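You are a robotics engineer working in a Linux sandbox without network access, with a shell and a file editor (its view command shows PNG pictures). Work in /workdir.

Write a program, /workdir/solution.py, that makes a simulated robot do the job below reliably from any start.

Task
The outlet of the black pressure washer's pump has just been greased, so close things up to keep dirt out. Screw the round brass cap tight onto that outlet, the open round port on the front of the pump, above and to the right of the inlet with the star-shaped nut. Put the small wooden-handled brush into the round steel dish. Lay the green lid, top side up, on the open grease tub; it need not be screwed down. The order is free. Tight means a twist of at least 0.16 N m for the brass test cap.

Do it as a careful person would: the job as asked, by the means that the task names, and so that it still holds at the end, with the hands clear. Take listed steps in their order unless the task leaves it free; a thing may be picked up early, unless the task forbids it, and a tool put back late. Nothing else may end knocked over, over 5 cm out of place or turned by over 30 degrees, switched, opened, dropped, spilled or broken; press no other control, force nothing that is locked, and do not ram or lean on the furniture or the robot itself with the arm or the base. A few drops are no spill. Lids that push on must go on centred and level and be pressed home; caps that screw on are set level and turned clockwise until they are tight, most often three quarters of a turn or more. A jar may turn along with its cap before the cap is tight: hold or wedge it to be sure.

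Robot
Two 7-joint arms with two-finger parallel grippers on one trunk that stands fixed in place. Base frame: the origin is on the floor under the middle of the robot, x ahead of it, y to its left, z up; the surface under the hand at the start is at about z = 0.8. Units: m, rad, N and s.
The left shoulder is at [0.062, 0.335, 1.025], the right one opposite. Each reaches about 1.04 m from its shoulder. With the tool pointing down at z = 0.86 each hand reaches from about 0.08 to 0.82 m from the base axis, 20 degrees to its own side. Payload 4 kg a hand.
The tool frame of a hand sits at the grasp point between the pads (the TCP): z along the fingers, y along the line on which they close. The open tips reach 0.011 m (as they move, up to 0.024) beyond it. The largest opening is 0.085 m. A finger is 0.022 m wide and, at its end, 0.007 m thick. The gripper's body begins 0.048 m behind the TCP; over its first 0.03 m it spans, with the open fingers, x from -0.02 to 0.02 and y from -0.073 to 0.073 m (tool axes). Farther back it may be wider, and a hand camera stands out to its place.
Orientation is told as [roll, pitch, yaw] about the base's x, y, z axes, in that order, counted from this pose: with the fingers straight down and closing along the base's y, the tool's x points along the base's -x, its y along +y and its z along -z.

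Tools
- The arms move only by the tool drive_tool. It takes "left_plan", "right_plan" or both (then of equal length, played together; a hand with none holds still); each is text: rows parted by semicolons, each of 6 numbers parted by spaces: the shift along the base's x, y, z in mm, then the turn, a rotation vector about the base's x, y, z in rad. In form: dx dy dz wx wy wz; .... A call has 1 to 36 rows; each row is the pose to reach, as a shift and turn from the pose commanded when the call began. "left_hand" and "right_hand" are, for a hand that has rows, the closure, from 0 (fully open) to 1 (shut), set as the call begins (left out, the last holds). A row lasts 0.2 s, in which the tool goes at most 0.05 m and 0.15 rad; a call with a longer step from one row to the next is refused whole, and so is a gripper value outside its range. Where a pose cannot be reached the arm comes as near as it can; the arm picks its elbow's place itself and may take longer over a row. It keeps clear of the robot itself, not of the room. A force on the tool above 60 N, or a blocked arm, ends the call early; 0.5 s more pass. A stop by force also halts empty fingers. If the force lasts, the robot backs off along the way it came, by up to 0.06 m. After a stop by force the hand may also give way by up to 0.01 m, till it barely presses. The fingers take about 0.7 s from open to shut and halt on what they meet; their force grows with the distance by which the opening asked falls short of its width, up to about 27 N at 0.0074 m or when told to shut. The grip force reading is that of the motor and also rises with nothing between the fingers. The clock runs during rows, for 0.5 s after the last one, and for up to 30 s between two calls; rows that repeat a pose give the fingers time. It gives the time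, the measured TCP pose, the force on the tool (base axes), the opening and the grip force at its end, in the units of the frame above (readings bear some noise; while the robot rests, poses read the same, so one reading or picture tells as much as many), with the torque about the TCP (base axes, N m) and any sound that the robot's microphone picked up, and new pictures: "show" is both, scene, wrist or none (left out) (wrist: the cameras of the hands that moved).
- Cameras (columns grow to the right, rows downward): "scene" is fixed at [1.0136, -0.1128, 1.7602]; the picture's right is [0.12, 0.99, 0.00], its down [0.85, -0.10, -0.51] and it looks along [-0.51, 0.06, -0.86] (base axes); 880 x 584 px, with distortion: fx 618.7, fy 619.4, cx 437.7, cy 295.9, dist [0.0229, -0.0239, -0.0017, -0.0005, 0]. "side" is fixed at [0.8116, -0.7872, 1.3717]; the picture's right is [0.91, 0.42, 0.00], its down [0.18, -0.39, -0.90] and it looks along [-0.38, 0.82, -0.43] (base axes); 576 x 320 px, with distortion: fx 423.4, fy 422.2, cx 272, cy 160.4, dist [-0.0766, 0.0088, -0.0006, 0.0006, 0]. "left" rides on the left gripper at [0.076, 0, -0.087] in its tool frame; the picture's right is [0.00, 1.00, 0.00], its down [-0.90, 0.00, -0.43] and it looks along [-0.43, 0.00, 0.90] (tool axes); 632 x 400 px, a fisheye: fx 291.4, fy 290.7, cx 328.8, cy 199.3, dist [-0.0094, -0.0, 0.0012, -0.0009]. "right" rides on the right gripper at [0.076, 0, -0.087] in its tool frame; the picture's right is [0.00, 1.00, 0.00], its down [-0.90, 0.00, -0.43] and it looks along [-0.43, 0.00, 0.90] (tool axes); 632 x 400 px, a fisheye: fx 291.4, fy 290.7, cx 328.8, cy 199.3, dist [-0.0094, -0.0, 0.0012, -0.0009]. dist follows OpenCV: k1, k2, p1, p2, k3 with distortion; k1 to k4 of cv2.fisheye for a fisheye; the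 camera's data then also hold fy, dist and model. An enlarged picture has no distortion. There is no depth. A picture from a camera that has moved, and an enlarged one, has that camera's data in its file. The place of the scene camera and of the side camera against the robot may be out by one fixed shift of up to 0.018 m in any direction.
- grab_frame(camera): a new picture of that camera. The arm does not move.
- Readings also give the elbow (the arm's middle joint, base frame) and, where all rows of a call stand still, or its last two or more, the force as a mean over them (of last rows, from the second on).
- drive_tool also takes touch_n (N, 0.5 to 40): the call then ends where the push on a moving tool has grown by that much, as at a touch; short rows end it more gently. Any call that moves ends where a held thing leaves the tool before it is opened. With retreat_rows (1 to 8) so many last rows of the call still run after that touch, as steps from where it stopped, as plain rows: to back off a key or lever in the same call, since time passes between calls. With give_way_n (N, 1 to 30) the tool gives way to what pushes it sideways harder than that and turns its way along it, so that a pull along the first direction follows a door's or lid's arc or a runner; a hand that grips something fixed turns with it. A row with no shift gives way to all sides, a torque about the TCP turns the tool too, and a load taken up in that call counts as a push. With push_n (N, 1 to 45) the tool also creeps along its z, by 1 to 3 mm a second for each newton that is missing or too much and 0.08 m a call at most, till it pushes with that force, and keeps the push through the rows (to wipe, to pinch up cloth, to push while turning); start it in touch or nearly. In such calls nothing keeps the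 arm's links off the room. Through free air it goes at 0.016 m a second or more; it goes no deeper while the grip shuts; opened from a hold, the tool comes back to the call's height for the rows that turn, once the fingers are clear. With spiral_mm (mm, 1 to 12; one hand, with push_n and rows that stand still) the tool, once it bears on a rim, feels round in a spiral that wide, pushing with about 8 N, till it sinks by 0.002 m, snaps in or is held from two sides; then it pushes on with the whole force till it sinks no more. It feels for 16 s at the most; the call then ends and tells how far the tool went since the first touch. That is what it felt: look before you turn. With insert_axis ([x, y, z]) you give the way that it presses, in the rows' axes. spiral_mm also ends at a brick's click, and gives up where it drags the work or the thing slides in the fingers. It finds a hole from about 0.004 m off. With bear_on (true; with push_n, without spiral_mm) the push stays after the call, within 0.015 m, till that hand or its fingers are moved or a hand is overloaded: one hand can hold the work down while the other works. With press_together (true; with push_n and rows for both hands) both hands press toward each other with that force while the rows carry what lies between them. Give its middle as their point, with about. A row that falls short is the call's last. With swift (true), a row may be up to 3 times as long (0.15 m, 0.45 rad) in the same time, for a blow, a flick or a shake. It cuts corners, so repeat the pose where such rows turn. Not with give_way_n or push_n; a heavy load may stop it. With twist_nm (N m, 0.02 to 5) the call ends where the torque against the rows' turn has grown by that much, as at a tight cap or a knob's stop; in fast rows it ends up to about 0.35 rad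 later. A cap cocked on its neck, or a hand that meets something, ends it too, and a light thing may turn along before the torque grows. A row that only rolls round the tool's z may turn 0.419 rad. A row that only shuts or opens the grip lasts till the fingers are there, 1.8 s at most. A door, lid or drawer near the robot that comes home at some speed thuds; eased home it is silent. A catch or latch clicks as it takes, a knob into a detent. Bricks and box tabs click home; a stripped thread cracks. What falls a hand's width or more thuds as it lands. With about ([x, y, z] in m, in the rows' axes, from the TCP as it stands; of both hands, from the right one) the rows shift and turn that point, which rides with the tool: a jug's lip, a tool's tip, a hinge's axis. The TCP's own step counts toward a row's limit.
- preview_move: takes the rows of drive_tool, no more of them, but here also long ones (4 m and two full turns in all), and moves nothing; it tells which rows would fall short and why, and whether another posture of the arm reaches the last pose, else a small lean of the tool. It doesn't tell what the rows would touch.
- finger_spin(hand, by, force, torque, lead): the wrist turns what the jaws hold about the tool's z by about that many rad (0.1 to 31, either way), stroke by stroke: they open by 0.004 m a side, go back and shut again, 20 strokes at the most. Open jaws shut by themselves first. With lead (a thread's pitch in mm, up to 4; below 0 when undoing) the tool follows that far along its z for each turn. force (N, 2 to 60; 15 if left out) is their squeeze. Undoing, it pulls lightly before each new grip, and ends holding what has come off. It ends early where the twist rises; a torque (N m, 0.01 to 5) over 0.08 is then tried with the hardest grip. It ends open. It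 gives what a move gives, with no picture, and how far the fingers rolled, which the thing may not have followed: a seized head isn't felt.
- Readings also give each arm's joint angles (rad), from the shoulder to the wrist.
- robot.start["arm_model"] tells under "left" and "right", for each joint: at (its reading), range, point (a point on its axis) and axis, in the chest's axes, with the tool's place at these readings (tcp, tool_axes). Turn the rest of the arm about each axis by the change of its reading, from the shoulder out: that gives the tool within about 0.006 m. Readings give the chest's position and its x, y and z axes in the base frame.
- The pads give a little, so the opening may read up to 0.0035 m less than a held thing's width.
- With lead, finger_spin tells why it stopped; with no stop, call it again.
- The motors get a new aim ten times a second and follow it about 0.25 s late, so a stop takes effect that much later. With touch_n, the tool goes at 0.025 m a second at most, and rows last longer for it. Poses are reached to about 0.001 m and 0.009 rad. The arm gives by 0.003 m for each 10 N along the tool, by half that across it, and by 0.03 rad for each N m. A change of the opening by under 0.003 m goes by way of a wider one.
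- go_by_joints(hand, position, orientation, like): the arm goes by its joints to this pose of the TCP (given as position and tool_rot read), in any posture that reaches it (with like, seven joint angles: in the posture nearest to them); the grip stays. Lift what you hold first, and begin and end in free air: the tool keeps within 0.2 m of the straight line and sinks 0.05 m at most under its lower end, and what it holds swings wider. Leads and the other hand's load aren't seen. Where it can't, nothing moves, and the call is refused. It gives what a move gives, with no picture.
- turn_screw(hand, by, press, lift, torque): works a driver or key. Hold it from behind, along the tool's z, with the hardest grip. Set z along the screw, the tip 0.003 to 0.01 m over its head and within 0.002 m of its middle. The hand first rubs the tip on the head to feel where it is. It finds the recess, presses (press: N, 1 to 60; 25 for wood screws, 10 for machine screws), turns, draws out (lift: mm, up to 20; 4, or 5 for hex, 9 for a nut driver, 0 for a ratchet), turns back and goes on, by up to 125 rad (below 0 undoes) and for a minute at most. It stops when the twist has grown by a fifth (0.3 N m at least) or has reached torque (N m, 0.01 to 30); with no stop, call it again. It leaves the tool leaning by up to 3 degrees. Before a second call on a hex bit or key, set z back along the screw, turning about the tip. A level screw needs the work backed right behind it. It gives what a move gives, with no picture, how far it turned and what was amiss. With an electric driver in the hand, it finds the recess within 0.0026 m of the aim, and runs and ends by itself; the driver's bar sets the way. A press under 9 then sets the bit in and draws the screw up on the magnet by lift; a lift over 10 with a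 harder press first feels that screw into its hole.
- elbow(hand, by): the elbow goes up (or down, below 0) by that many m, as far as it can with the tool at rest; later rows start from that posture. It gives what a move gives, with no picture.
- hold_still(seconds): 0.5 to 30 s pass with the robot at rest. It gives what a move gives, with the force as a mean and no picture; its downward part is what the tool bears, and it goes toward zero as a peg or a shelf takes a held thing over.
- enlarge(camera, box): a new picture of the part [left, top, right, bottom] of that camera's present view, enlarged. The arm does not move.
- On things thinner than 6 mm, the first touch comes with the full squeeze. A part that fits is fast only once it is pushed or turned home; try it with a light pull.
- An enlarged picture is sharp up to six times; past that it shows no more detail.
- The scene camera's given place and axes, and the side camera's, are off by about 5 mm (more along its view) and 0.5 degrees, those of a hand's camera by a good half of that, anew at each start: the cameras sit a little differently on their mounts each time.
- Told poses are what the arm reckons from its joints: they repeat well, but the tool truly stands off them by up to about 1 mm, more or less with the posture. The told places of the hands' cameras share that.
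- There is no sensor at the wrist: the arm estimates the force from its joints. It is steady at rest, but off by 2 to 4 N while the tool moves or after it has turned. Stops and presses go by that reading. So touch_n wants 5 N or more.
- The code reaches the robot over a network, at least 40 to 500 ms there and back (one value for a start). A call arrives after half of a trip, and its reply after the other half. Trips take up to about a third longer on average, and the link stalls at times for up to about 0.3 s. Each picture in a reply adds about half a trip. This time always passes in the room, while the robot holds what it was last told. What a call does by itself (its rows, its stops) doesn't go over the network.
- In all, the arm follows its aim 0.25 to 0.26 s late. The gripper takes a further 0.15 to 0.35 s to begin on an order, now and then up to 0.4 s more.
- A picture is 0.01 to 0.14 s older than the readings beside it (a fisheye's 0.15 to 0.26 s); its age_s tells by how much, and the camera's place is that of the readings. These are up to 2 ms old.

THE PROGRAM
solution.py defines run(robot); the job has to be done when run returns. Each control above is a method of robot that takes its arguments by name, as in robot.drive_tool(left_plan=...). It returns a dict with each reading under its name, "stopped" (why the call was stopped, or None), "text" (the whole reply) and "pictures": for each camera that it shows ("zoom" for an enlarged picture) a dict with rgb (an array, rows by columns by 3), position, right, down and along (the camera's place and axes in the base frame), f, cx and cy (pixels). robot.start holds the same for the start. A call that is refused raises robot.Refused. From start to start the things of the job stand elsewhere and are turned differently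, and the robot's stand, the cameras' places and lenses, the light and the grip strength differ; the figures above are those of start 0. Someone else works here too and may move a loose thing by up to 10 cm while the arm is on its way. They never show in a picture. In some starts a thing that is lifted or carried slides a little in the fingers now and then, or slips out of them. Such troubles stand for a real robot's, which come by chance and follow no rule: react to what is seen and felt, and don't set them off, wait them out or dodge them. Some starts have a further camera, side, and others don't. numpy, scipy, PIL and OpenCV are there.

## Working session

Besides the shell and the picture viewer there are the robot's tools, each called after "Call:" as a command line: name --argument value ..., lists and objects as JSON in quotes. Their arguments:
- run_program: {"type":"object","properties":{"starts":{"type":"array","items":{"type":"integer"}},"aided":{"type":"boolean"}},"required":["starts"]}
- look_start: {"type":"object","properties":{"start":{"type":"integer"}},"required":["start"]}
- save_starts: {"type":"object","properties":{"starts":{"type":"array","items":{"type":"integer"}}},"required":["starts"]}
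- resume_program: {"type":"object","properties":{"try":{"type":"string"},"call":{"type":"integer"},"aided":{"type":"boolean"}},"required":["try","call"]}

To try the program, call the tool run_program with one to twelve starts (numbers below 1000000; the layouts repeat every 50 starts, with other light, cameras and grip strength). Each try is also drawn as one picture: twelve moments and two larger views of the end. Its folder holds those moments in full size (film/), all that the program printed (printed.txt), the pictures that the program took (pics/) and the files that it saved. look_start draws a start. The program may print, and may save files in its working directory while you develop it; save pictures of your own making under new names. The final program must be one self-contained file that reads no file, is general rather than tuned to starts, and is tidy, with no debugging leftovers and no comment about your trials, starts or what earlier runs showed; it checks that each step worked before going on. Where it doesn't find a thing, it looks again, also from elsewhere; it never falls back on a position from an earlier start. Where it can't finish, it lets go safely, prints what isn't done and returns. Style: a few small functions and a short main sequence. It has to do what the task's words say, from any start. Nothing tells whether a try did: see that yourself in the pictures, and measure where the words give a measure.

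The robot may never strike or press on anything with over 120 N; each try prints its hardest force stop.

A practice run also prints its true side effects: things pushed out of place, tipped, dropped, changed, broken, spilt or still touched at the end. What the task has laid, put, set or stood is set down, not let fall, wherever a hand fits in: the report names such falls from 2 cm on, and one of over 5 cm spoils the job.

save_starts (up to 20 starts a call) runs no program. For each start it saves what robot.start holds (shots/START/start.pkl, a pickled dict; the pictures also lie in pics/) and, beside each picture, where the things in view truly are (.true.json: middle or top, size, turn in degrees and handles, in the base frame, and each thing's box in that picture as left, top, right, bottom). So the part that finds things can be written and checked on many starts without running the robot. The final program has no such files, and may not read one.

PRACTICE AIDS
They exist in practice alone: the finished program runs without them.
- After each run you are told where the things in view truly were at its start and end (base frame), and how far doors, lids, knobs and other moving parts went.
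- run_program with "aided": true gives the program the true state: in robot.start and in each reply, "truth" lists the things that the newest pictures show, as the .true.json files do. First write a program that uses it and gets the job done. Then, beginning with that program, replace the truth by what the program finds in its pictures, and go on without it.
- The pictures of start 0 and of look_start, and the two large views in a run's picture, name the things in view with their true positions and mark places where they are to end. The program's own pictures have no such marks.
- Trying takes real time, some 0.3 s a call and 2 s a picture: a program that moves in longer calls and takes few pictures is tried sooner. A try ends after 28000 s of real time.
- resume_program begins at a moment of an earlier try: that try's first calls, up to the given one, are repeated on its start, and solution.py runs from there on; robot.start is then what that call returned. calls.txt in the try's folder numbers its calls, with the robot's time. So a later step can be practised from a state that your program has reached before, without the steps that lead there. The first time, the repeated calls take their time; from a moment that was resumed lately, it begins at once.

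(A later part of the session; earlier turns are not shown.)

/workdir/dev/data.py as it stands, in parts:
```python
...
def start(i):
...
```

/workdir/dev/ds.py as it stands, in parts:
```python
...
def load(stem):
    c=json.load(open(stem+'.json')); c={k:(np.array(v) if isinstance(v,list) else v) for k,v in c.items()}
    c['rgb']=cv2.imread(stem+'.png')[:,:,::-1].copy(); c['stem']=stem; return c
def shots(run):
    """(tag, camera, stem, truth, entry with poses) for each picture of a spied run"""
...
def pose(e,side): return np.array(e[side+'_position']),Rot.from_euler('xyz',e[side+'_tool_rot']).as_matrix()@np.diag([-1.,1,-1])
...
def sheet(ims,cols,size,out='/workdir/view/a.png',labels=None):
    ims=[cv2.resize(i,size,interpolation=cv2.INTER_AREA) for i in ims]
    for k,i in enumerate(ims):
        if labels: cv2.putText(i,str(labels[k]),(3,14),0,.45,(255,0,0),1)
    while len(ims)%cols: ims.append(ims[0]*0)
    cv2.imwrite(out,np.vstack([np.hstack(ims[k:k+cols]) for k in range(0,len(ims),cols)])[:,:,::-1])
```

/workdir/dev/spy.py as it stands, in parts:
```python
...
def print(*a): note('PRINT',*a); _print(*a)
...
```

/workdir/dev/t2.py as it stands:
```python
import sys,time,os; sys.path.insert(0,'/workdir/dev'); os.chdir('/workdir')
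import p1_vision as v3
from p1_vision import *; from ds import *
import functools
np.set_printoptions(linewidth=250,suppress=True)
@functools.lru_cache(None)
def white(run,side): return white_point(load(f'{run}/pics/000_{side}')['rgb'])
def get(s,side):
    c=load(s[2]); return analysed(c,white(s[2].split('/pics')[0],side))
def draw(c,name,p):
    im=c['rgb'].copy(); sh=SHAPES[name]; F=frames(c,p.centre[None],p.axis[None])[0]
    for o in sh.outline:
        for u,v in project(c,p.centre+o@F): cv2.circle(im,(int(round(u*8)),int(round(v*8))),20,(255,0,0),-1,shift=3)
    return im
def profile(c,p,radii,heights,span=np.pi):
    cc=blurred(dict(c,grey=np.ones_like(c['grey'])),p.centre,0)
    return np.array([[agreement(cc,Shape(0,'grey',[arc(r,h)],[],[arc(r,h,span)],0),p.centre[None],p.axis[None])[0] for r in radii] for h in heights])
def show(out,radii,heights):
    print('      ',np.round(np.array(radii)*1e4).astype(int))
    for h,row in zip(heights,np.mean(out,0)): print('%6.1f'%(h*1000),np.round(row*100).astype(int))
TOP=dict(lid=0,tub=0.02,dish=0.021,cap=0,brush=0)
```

```bash
cd /workdir && cat > dev/fk.py <<'E'
import pickle,numpy as np
from scipy.spatial.transform import Rotation as Rot
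S=pickle.load(open('/workdir/shots/3/start.pkl','rb'))
def fk(q,side='right'):
    m=S['arm_model'][side]; P=np.array(m['point']+[m['tcp']],float); A=np.array(m['axis'],float); T=np.array(m['tool_axes'],float)
    for i in range(7):
        R=Rot.from_rotvec(A[i]*(q[i]-m['at'][i])).as_matrix()
        P[i+1:]=(P[i+1:]-P[i])@R.T+P[i]; A[i+1:]=A[i+1:]@R.T; T=T@R.T
    return P+S['chest position'],T
if __name__=='__main__':
    np.set_printoptions(precision=3,suppress=True,linewidth=200)
    print(S['arm_model']['right'].keys(),S['arm_model']['right']['tool_axes'])
    L=pickle.load(open('/workdir/runs/017_start3/log.pkl','rb'))
    for a,b in [([-0.251, 0.147, 0.063, 1.365, -0.014, 1.63, 2.456],[1.182, 0.965, 0.349, 1.995, -1.014, -1.216, 0.021]),([0.72,0.4,0,1.75,0,1.0,1.3],[1.182, 0.965, 0.349, 1.995, -1.014, -1.216, 0.021]),([0.72,0.4,0,1.75,0,1.0,1.3],[0.75, 0.85, 0., 2.1, -.74, -1.45, -0.6])]:
        for t in np.linspace(0,1,9):
            P,T=fk(np.array(a)*(1-t)+t*np.array(b)); print(P[-1],P[3],P[5],T[2])
        print()
E
python dev/fk.py
```

```text
dict_keys(['at', 'range', 'point', 'axis', 'slides', 'tcp', 'tool_axes']) [[-1.0, -0.0001, -0.0002], [-0.0001, 1.0, 0.0002], [0.0002, 0.0002, -1.0]]
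[ 0.42  -0.439  1.15 ] [ 0.119 -0.351  1.441] [ 0.419 -0.441  1.459] [ 0.001  0.004 -1.   ]
[ 0.532 -0.365  1.092] [ 0.164 -0.343  1.432] [ 0.472 -0.389  1.394] [ 0.191  0.078 -0.978]
[ 0.616 -0.274  1.041] [ 0.206 -0.32   1.42 ] [ 0.506 -0.323  1.326] [ 0.356  0.158 -0.921]
[ 0.672 -0.185  0.998] [ 0.24  -0.283  1.403] [ 0.517 -0.25   1.258] [ 0.5    0.209 -0.84 ]
[ 0.701 -0.112  0.96 ] [ 0.262 -0.235  1.382] [ 0.505 -0.177  1.19 ] [ 0.633  0.21  -0.745]
[ 0.707 -0.06   0.931] [ 0.27  -0.179  1.357] [ 0.473 -0.111  1.126] [ 0.758  0.165 -0.631]
[ 0.694 -0.03   0.918] [ 0.262 -0.12   1.328] [ 0.424 -0.058  1.066] [ 0.872  0.091 -0.481]
[ 0.662 -0.014  0.928] [ 0.238 -0.063  1.297] [ 0.365 -0.021  1.013] [ 0.961  0.022 -0.274]
[ 0.61  -0.002  0.965] [ 0.197 -0.011  1.263] [ 0.3   -0.001  0.966] [ 1.    -0.002 -0.003]

[ 0.378 -0.049  0.931] [ 0.187 -0.226  1.412] [ 0.38  -0.048  1.24 ] [-0.006 -0.006 -1.   ]
[0.404 0.017 0.898] [ 0.2 -0.2  1.4] [ 0.379 -0.033  1.202] [ 0.083  0.162 -0.983]
[0.438 0.068 0.875] [ 0.21  -0.172  1.385] [ 0.374 -0.021  1.164] [ 0.206  0.288 -0.935]
[0.478 0.1   0.861] [ 0.216 -0.145  1.369] [ 0.366 -0.011  1.127] [ 0.361  0.358 -0.861]
[0.521 0.111 0.856] [ 0.219 -0.116  1.351] [ 0.356 -0.003  1.091] [ 0.534  0.368 -0.761]
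[0.563 0.1   0.862] [ 0.219 -0.089  1.331] [0.344 0.001 1.057] [ 0.708  0.32  -0.63 ]
[0.595 0.074 0.881] [ 0.215 -0.061  1.31 ] [0.33  0.003 1.024] [ 0.857  0.227 -0.462]
[0.613 0.037 0.916] [ 0.207 -0.035  1.287] [0.315 0.002 0.994] [ 0.961  0.111 -0.252]
[ 0.61  -0.002  0.965] [ 0.197 -0.011  1.263] [ 0.3   -0.001  0.966] [ 1.    -0.002 -0.003]

[ 0.378 -0.049  0.931] [ 0.187 -0.226  1.412] [ 0.38  -0.048  1.24 ] [-0.006 -0.006 -1.   ]
[0.415 0.01  0.902] [ 0.203 -0.211  1.403] [ 0.381 -0.044  1.205] [ 0.11   0.176 -0.978]
[0.458 0.055 0.888] [ 0.218 -0.197  1.392] [ 0.38  -0.043  1.171] [ 0.251  0.316 -0.915]
[0.505 0.08  0.884] [ 0.232 -0.183  1.379] [ 0.377 -0.044  1.137] [ 0.414  0.401 -0.817]
[0.553 0.084 0.891] [ 0.246 -0.169  1.366] [ 0.372 -0.046  1.105] [ 0.585  0.421 -0.693]
[0.597 0.066 0.906] [ 0.26  -0.156  1.352] [ 0.365 -0.051  1.075] [ 0.749  0.376 -0.546]
[0.63  0.03  0.929] [ 0.272 -0.143  1.336] [ 0.356 -0.057  1.046] [ 0.883  0.279 -0.378]
[ 0.646 -0.018  0.961] [ 0.284 -0.13   1.32 ] [ 0.346 -0.064  1.019] [ 0.971  0.15  -0.188]
[ 0.644 -0.068  1.001] [ 0.295 -0.118  1.303] [ 0.335 -0.073  0.994] [1.    0.017 0.021]
```

View /workdir/runs/018_start3/film.png

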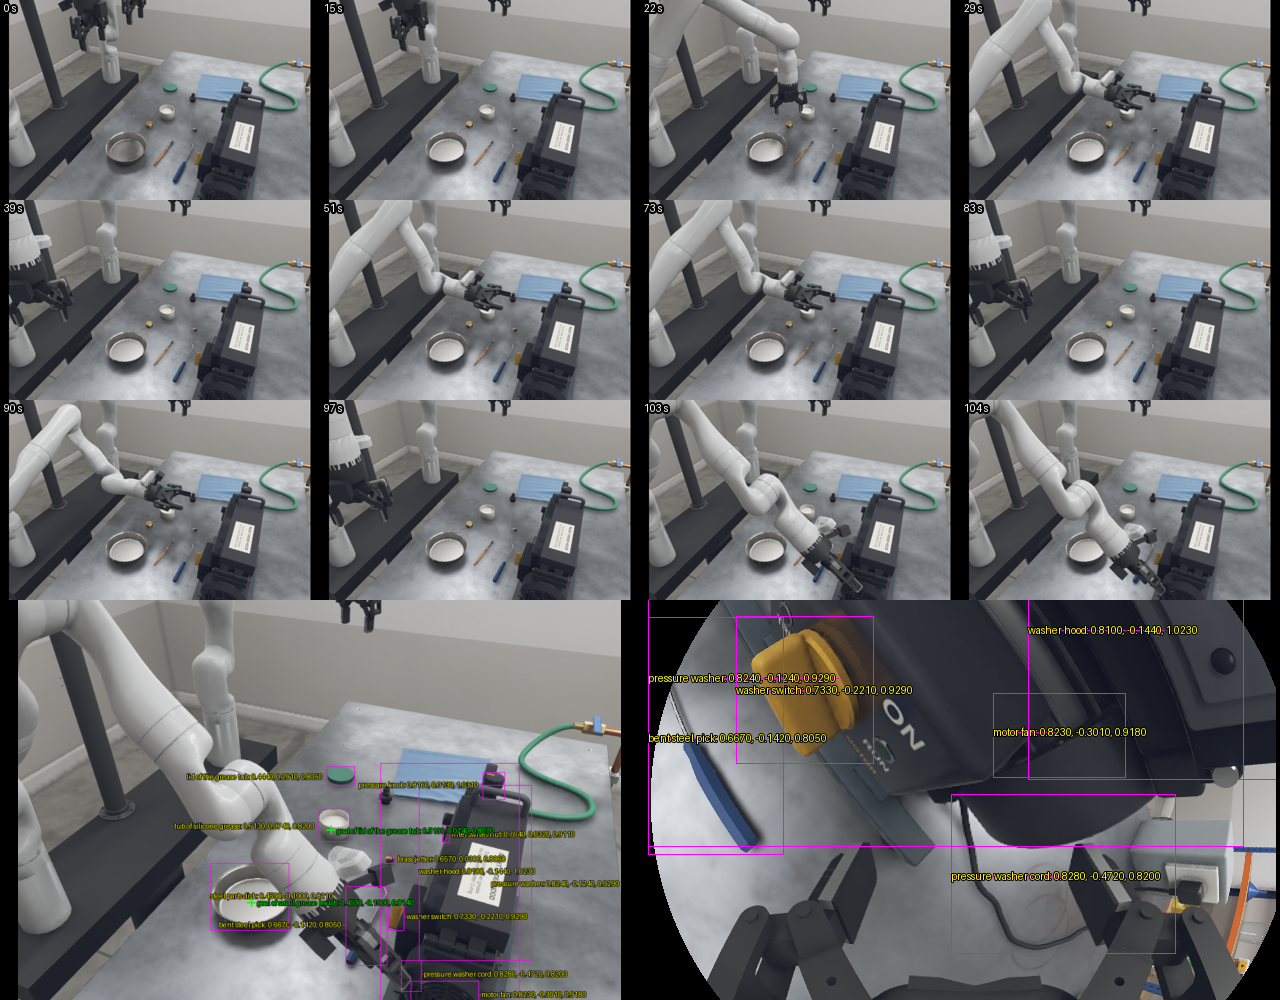

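```bash
cd /workdir && python - <<'E'
import sys; sys.path.insert(0,'dev')
from t2 import *
for s in shots('runs/012_start3'):
    p,R=pose(s[4],'right'); print(s[0],s[1],s[2][-8:],p.round(3),R[:,0].round(1),R[:,2].round(1))
for s in shots('runs/014_start7'):
    p,R=pose(s[4],'right'); 
    if R[0,2]>.5: print(s[0],s[1],s[2][-8:],p.round(3),R[:,0].round(1),R[:,2].round(1))
L=pickle.load(open('runs/012_start7/log.pkl','rb'))
for e in L[-22:]:
    if 'right_position' in e: print(e['n'],e['call'],e['tag'],e['right_position'],e['right_joint angles'],e['right_elbow'],e['right_tool_rot'])
E
```

```text
 left 000_left [ 0.35  -0.139  1.202] [-1.  0.  0.] [ 0.  0. -1.]
 right 00_right [ 0.35  -0.139  1.202] [-1.  0.  0.] [ 0.  0. -1.]
 scene 00_scene [ 0.35  -0.139  1.202] [-1.  0.  0.] [ 0.  0. -1.]
 side 000_side [ 0.35  -0.139  1.202] [-1.  0.  0.] [ 0.  0. -1.]
park left 002_left [ 0.33 -0.38  1.2 ] [-0.9  0.5  0. ] [-0.  0. -1.]
park scene 02_scene [ 0.33 -0.38  1.2 ] [-0.9  0.5  0. ] [-0.  0. -1.]
park right 03_right [ 0.33 -0.38  1.2 ] [-0.9  0.5  0. ] [-0.  0. -1.]
lid-hover left 005_left [ 0.33 -0.38  1.2 ] [-0.9  0.5  0. ] [-0.  0. -1.]
lid-hover zoom 006_zoom [ 0.33 -0.38  1.2 ] [-0.9  0.5  0. ] [-0.  0. -1.]
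lid-hover left 009_left [ 0.33 -0.38  1.2 ] [-0.9  0.5  0. ] [-0.  0. -1.]
lid-hover zoom 010_zoom [ 0.33 -0.38  1.2 ] [-0.9  0.5  0. ] [-0.  0. -1.]
lid-down zoom 012_zoom [ 0.33 -0.38  1.2 ] [-0.9  0.5  0. ] [-0.  0. -1.]
lid-lift zoom 016_zoom [ 0.33 -0.38  1.2 ] [-0.9  0.5  0. ] [-0. -0. -1.]
tub-hover left 018_left [ 0.33 -0.38  1.2 ] [-0.9  0.5  0. ] [-0. -0. -1.]
tub-hover zoom 019_zoom [ 0.33 -0.38  1.2 ] [-0.9  0.5  0. ] [-0. -0. -1.]
lid-over zoom 020_zoom [ 0.33 -0.38  1.2 ] [-0.9  0.5  0. ] [-0. -0. -1.]
lid-above zoom 022_zoom [ 0.33 -0.38  1.2 ] [-0.9  0.5  0. ] [-0.  0. -1.]
lid-done left 027_left [ 0.33 -0.38  1.2 ] [-0.9  0.5  0. ] [-0.  0. -1.]
lid-done zoom 028_zoom [ 0.33 -0.38  1.2 ] [-0.9  0.5  0. ] [-0.  0. -1.]
brush-hover right 32_right [ 0.586 -0.134  0.9  ] [0.1 1.  0. ] [-0.  0. -1.]
brush-hover zoom 033_zoom [ 0.586 -0.134  0.9  ] [0.1 1.  0. ] [-0.  0. -1.]
brush-down zoom 036_zoom [ 0.586 -0.136  0.825] [0.1 1.  0. ] [-0.  0. -1.]
brush-lift zoom 039_zoom [ 0.586 -0.136  0.906] [0.1 1.  0. ] [-0.  0. -1.]
dish-hover right 41_right [ 0.459 -0.19   0.919] [0.1 1.  0. ] [-0.  0. -1.]
dish-hover zoom 042_zoom [ 0.459 -0.19   0.919] [0.1 1.  0. ] [-0.  0. -1.]
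brush-over zoom 043_zoom [ 0.459 -0.19   0.919] [0.1 1.  0. ] [-0.  0. -1.]
brush-done right 50_right [ 0.46  -0.187  0.935] [ 0.1  1.  -0.1] [-0.  -0.1 -1. ]
brush-done zoom 051_zoom [ 0.46  -0.187  0.935] [ 0.1  1.  -0.1] [-0.  -0.1 -1. ]
pump right 53_right [ 0.45 -0.15  1.05] [-0.6  0.3 -0.8] [ 0.8  0.  -0.6]
pump right 56_right [ 0.45 -0.    1.05] [-0.6  0.3 -0.7] [ 0.8 -0.  -0.6]
outlet right 58_right [ 0.7   -0.002  0.965] [ 0.  0. -1.] [ 1. -0.  0.]
outlet zoom 059_zoom [ 0.7   -0.002  0.965] [ 0.  0. -1.] [ 1. -0.  0.]
outlet zoom 061_zoom [ 0.7   -0.001  0.965] [ 0.   0.7 -0.7] [1. 0. 0.]
outlet zoom 064_zoom [ 0.7   -0.002  0.966] [-0.  1.  0.] [ 1.  0. -0.]
cap-hover right 68_right [ 0.47  -0.02   0.881] [-0.2  1.  -0. ] [ 0.  0. -1.]
cap-hover zoom 069_zoom [ 0.47  -0.02   0.881] [-0.2  1.  -0. ] [ 0.  0. -1.]
cap-hover right 72_right [ 0.471 -0.021  0.879] [-1.  -0.2  0. ] [ 0. -0. -1.]
cap-hover zoom 073_zoom [ 0.471 -0.021  0.879] [-1.  -0.2  0. ] [ 0. -0. -1.]
cap-down zoom 075_zoom [ 0.47  -0.02   0.827] [-1.  -0.1  0. ] [ 0. -0. -1.]
cap-lift zoom 079_zoom [ 0.47  -0.02   0.917] [-1.  -0.2  0. ] [-0. -0. -1.]
cap-mid zoom 081_zoom [ 0.6   -0.     0.965] [-0.4  0.7 -0.6] [ 0.8 -0.  -0.5]
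outlet-cap zoom 084_zoom [ 0.691 -0.001  0.965] [ 0.   0.7 -0.7] [ 1. -0.  0.]
cap-near zoom 085_zoom [ 0.691 -0.001  0.965] [ 0.   0.7 -0.7] [ 1. -0.  0.]
cap-close zoom 087_zoom [ 0.715 -0.001  0.965] [-0.   0.7 -0.7] [ 1. -0. -0.]
cap-set zoom 090_zoom [ 0.732 -0.001  0.965] [-0.   0.7 -0.7] [ 1. -0. -0.]
cap-done right 94_right [ 0.694 -0.002  0.966] [0.  0.4 0.9] [ 1.  0. -0.]
cap-done zoom 095_zoom [ 0.694 -0.002  0.966] [0.  0.4 0.9] [ 1.  0. -0.]
60 drive_tool  [0.5211, -0.0706, 0.8803] [0.148, 0.77, -0.651, 1.438, 0.492, 1.098, 2.276] [0.3481, -0.2938, 1.33] [0.002, -0.002, 0.022]
63 drive_tool  [0.5188, -0.0698, 0.8262] [0.168, 0.838, -0.613, 1.501, 0.541, 0.974, 2.234] [0.367, -0.285, 1.309] [0.002, -0.002, 0.024]
65 drive_tool  [0.519, -0.0698, 0.8267] [0.168, 0.836, -0.613, 1.501, 0.541, 0.974, 2.234] [0.367, -0.285, 1.309] [0.004, -0.002, 0.024]
66 drive_tool  [0.519, -0.0701, 0.9166] [0.14, 0.728, -0.679, 1.393, 0.466, 1.182, 2.297] [0.335, -0.298, 1.3419] [0.004, 0.0, 0.024]
68 drive_tool  [0.6504, -0.0504, 0.9654] [1.379, 0.827, 1.094, 1.89, 0.831, -0.099, 0.689] [0.128, -0.0239, 1.305] [0.838, -0.625, -1.086]
70 drive_tool  [0.7399, -0.052, 0.9644] [1.398, 1.749, 1.613, 1.817, 0.024, -0.414, 0.565] [0.143, 0.075, 0.9442] [1.575, -0.77, -1.576]
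73 drive_tool  [0.7667, -0.0478, 0.9646] [1.34, 1.74, 1.62, 1.733, 0.026, -0.389, 0.569] [0.1658, 0.0698, 0.9481] [1.571, -0.77, -1.569]
75 drive_tool  [0.7832, -0.0485, 0.9643] [1.302, 1.745, 1.63, 1.688, 0.017, -0.389, 0.572] [0.182, 0.065, 0.9459] [1.574, -0.771, -1.566]
77 finger_spin  [0.786, -0.0514, 0.9671] [0.99, 1.122, 0.681, 1.681, -0.7, -0.867, 0.145] [0.2749, -0.0149, 1.2039] [1.58, 1.218, -1.545]
78 drive_tool  [0.7455, -0.0516, 0.9678] [1.052, 1.089, 0.67, 1.805, -0.716, -0.935, 0.124] [0.251, -0.0079, 1.2158] [1.579, 1.22, -1.545]
```

```bash
cd /workdir && python - <<'E'
import sys; sys.path.insert(0,'dev')
from t2 import *
ims=[];lab=[]
for r in ['runs/012_start3','runs/012_start5']:
    for s in shots(r):
        if s[0] in('outlet','cap-near','cap-done') and s[1]=='zoom':
            ims.append(load(s[2])['rgb']); lab.append(s[2][-8:-5]+s[0])
for r in ['runs/017_start3','runs/017_start22']:
    k=0
    for s in shots(r):
        if 'cap_outlet' in s[0] and s[1]=='zoom' and k<6:
            k+=1
            if k>1: ims.append(load(s[2])['rgb']); lab.append(s[2][-8:-5]+s[0][10:30])
sheet(ims,5,(320,320),labels=lab)
E
```

```text
(no output)
```

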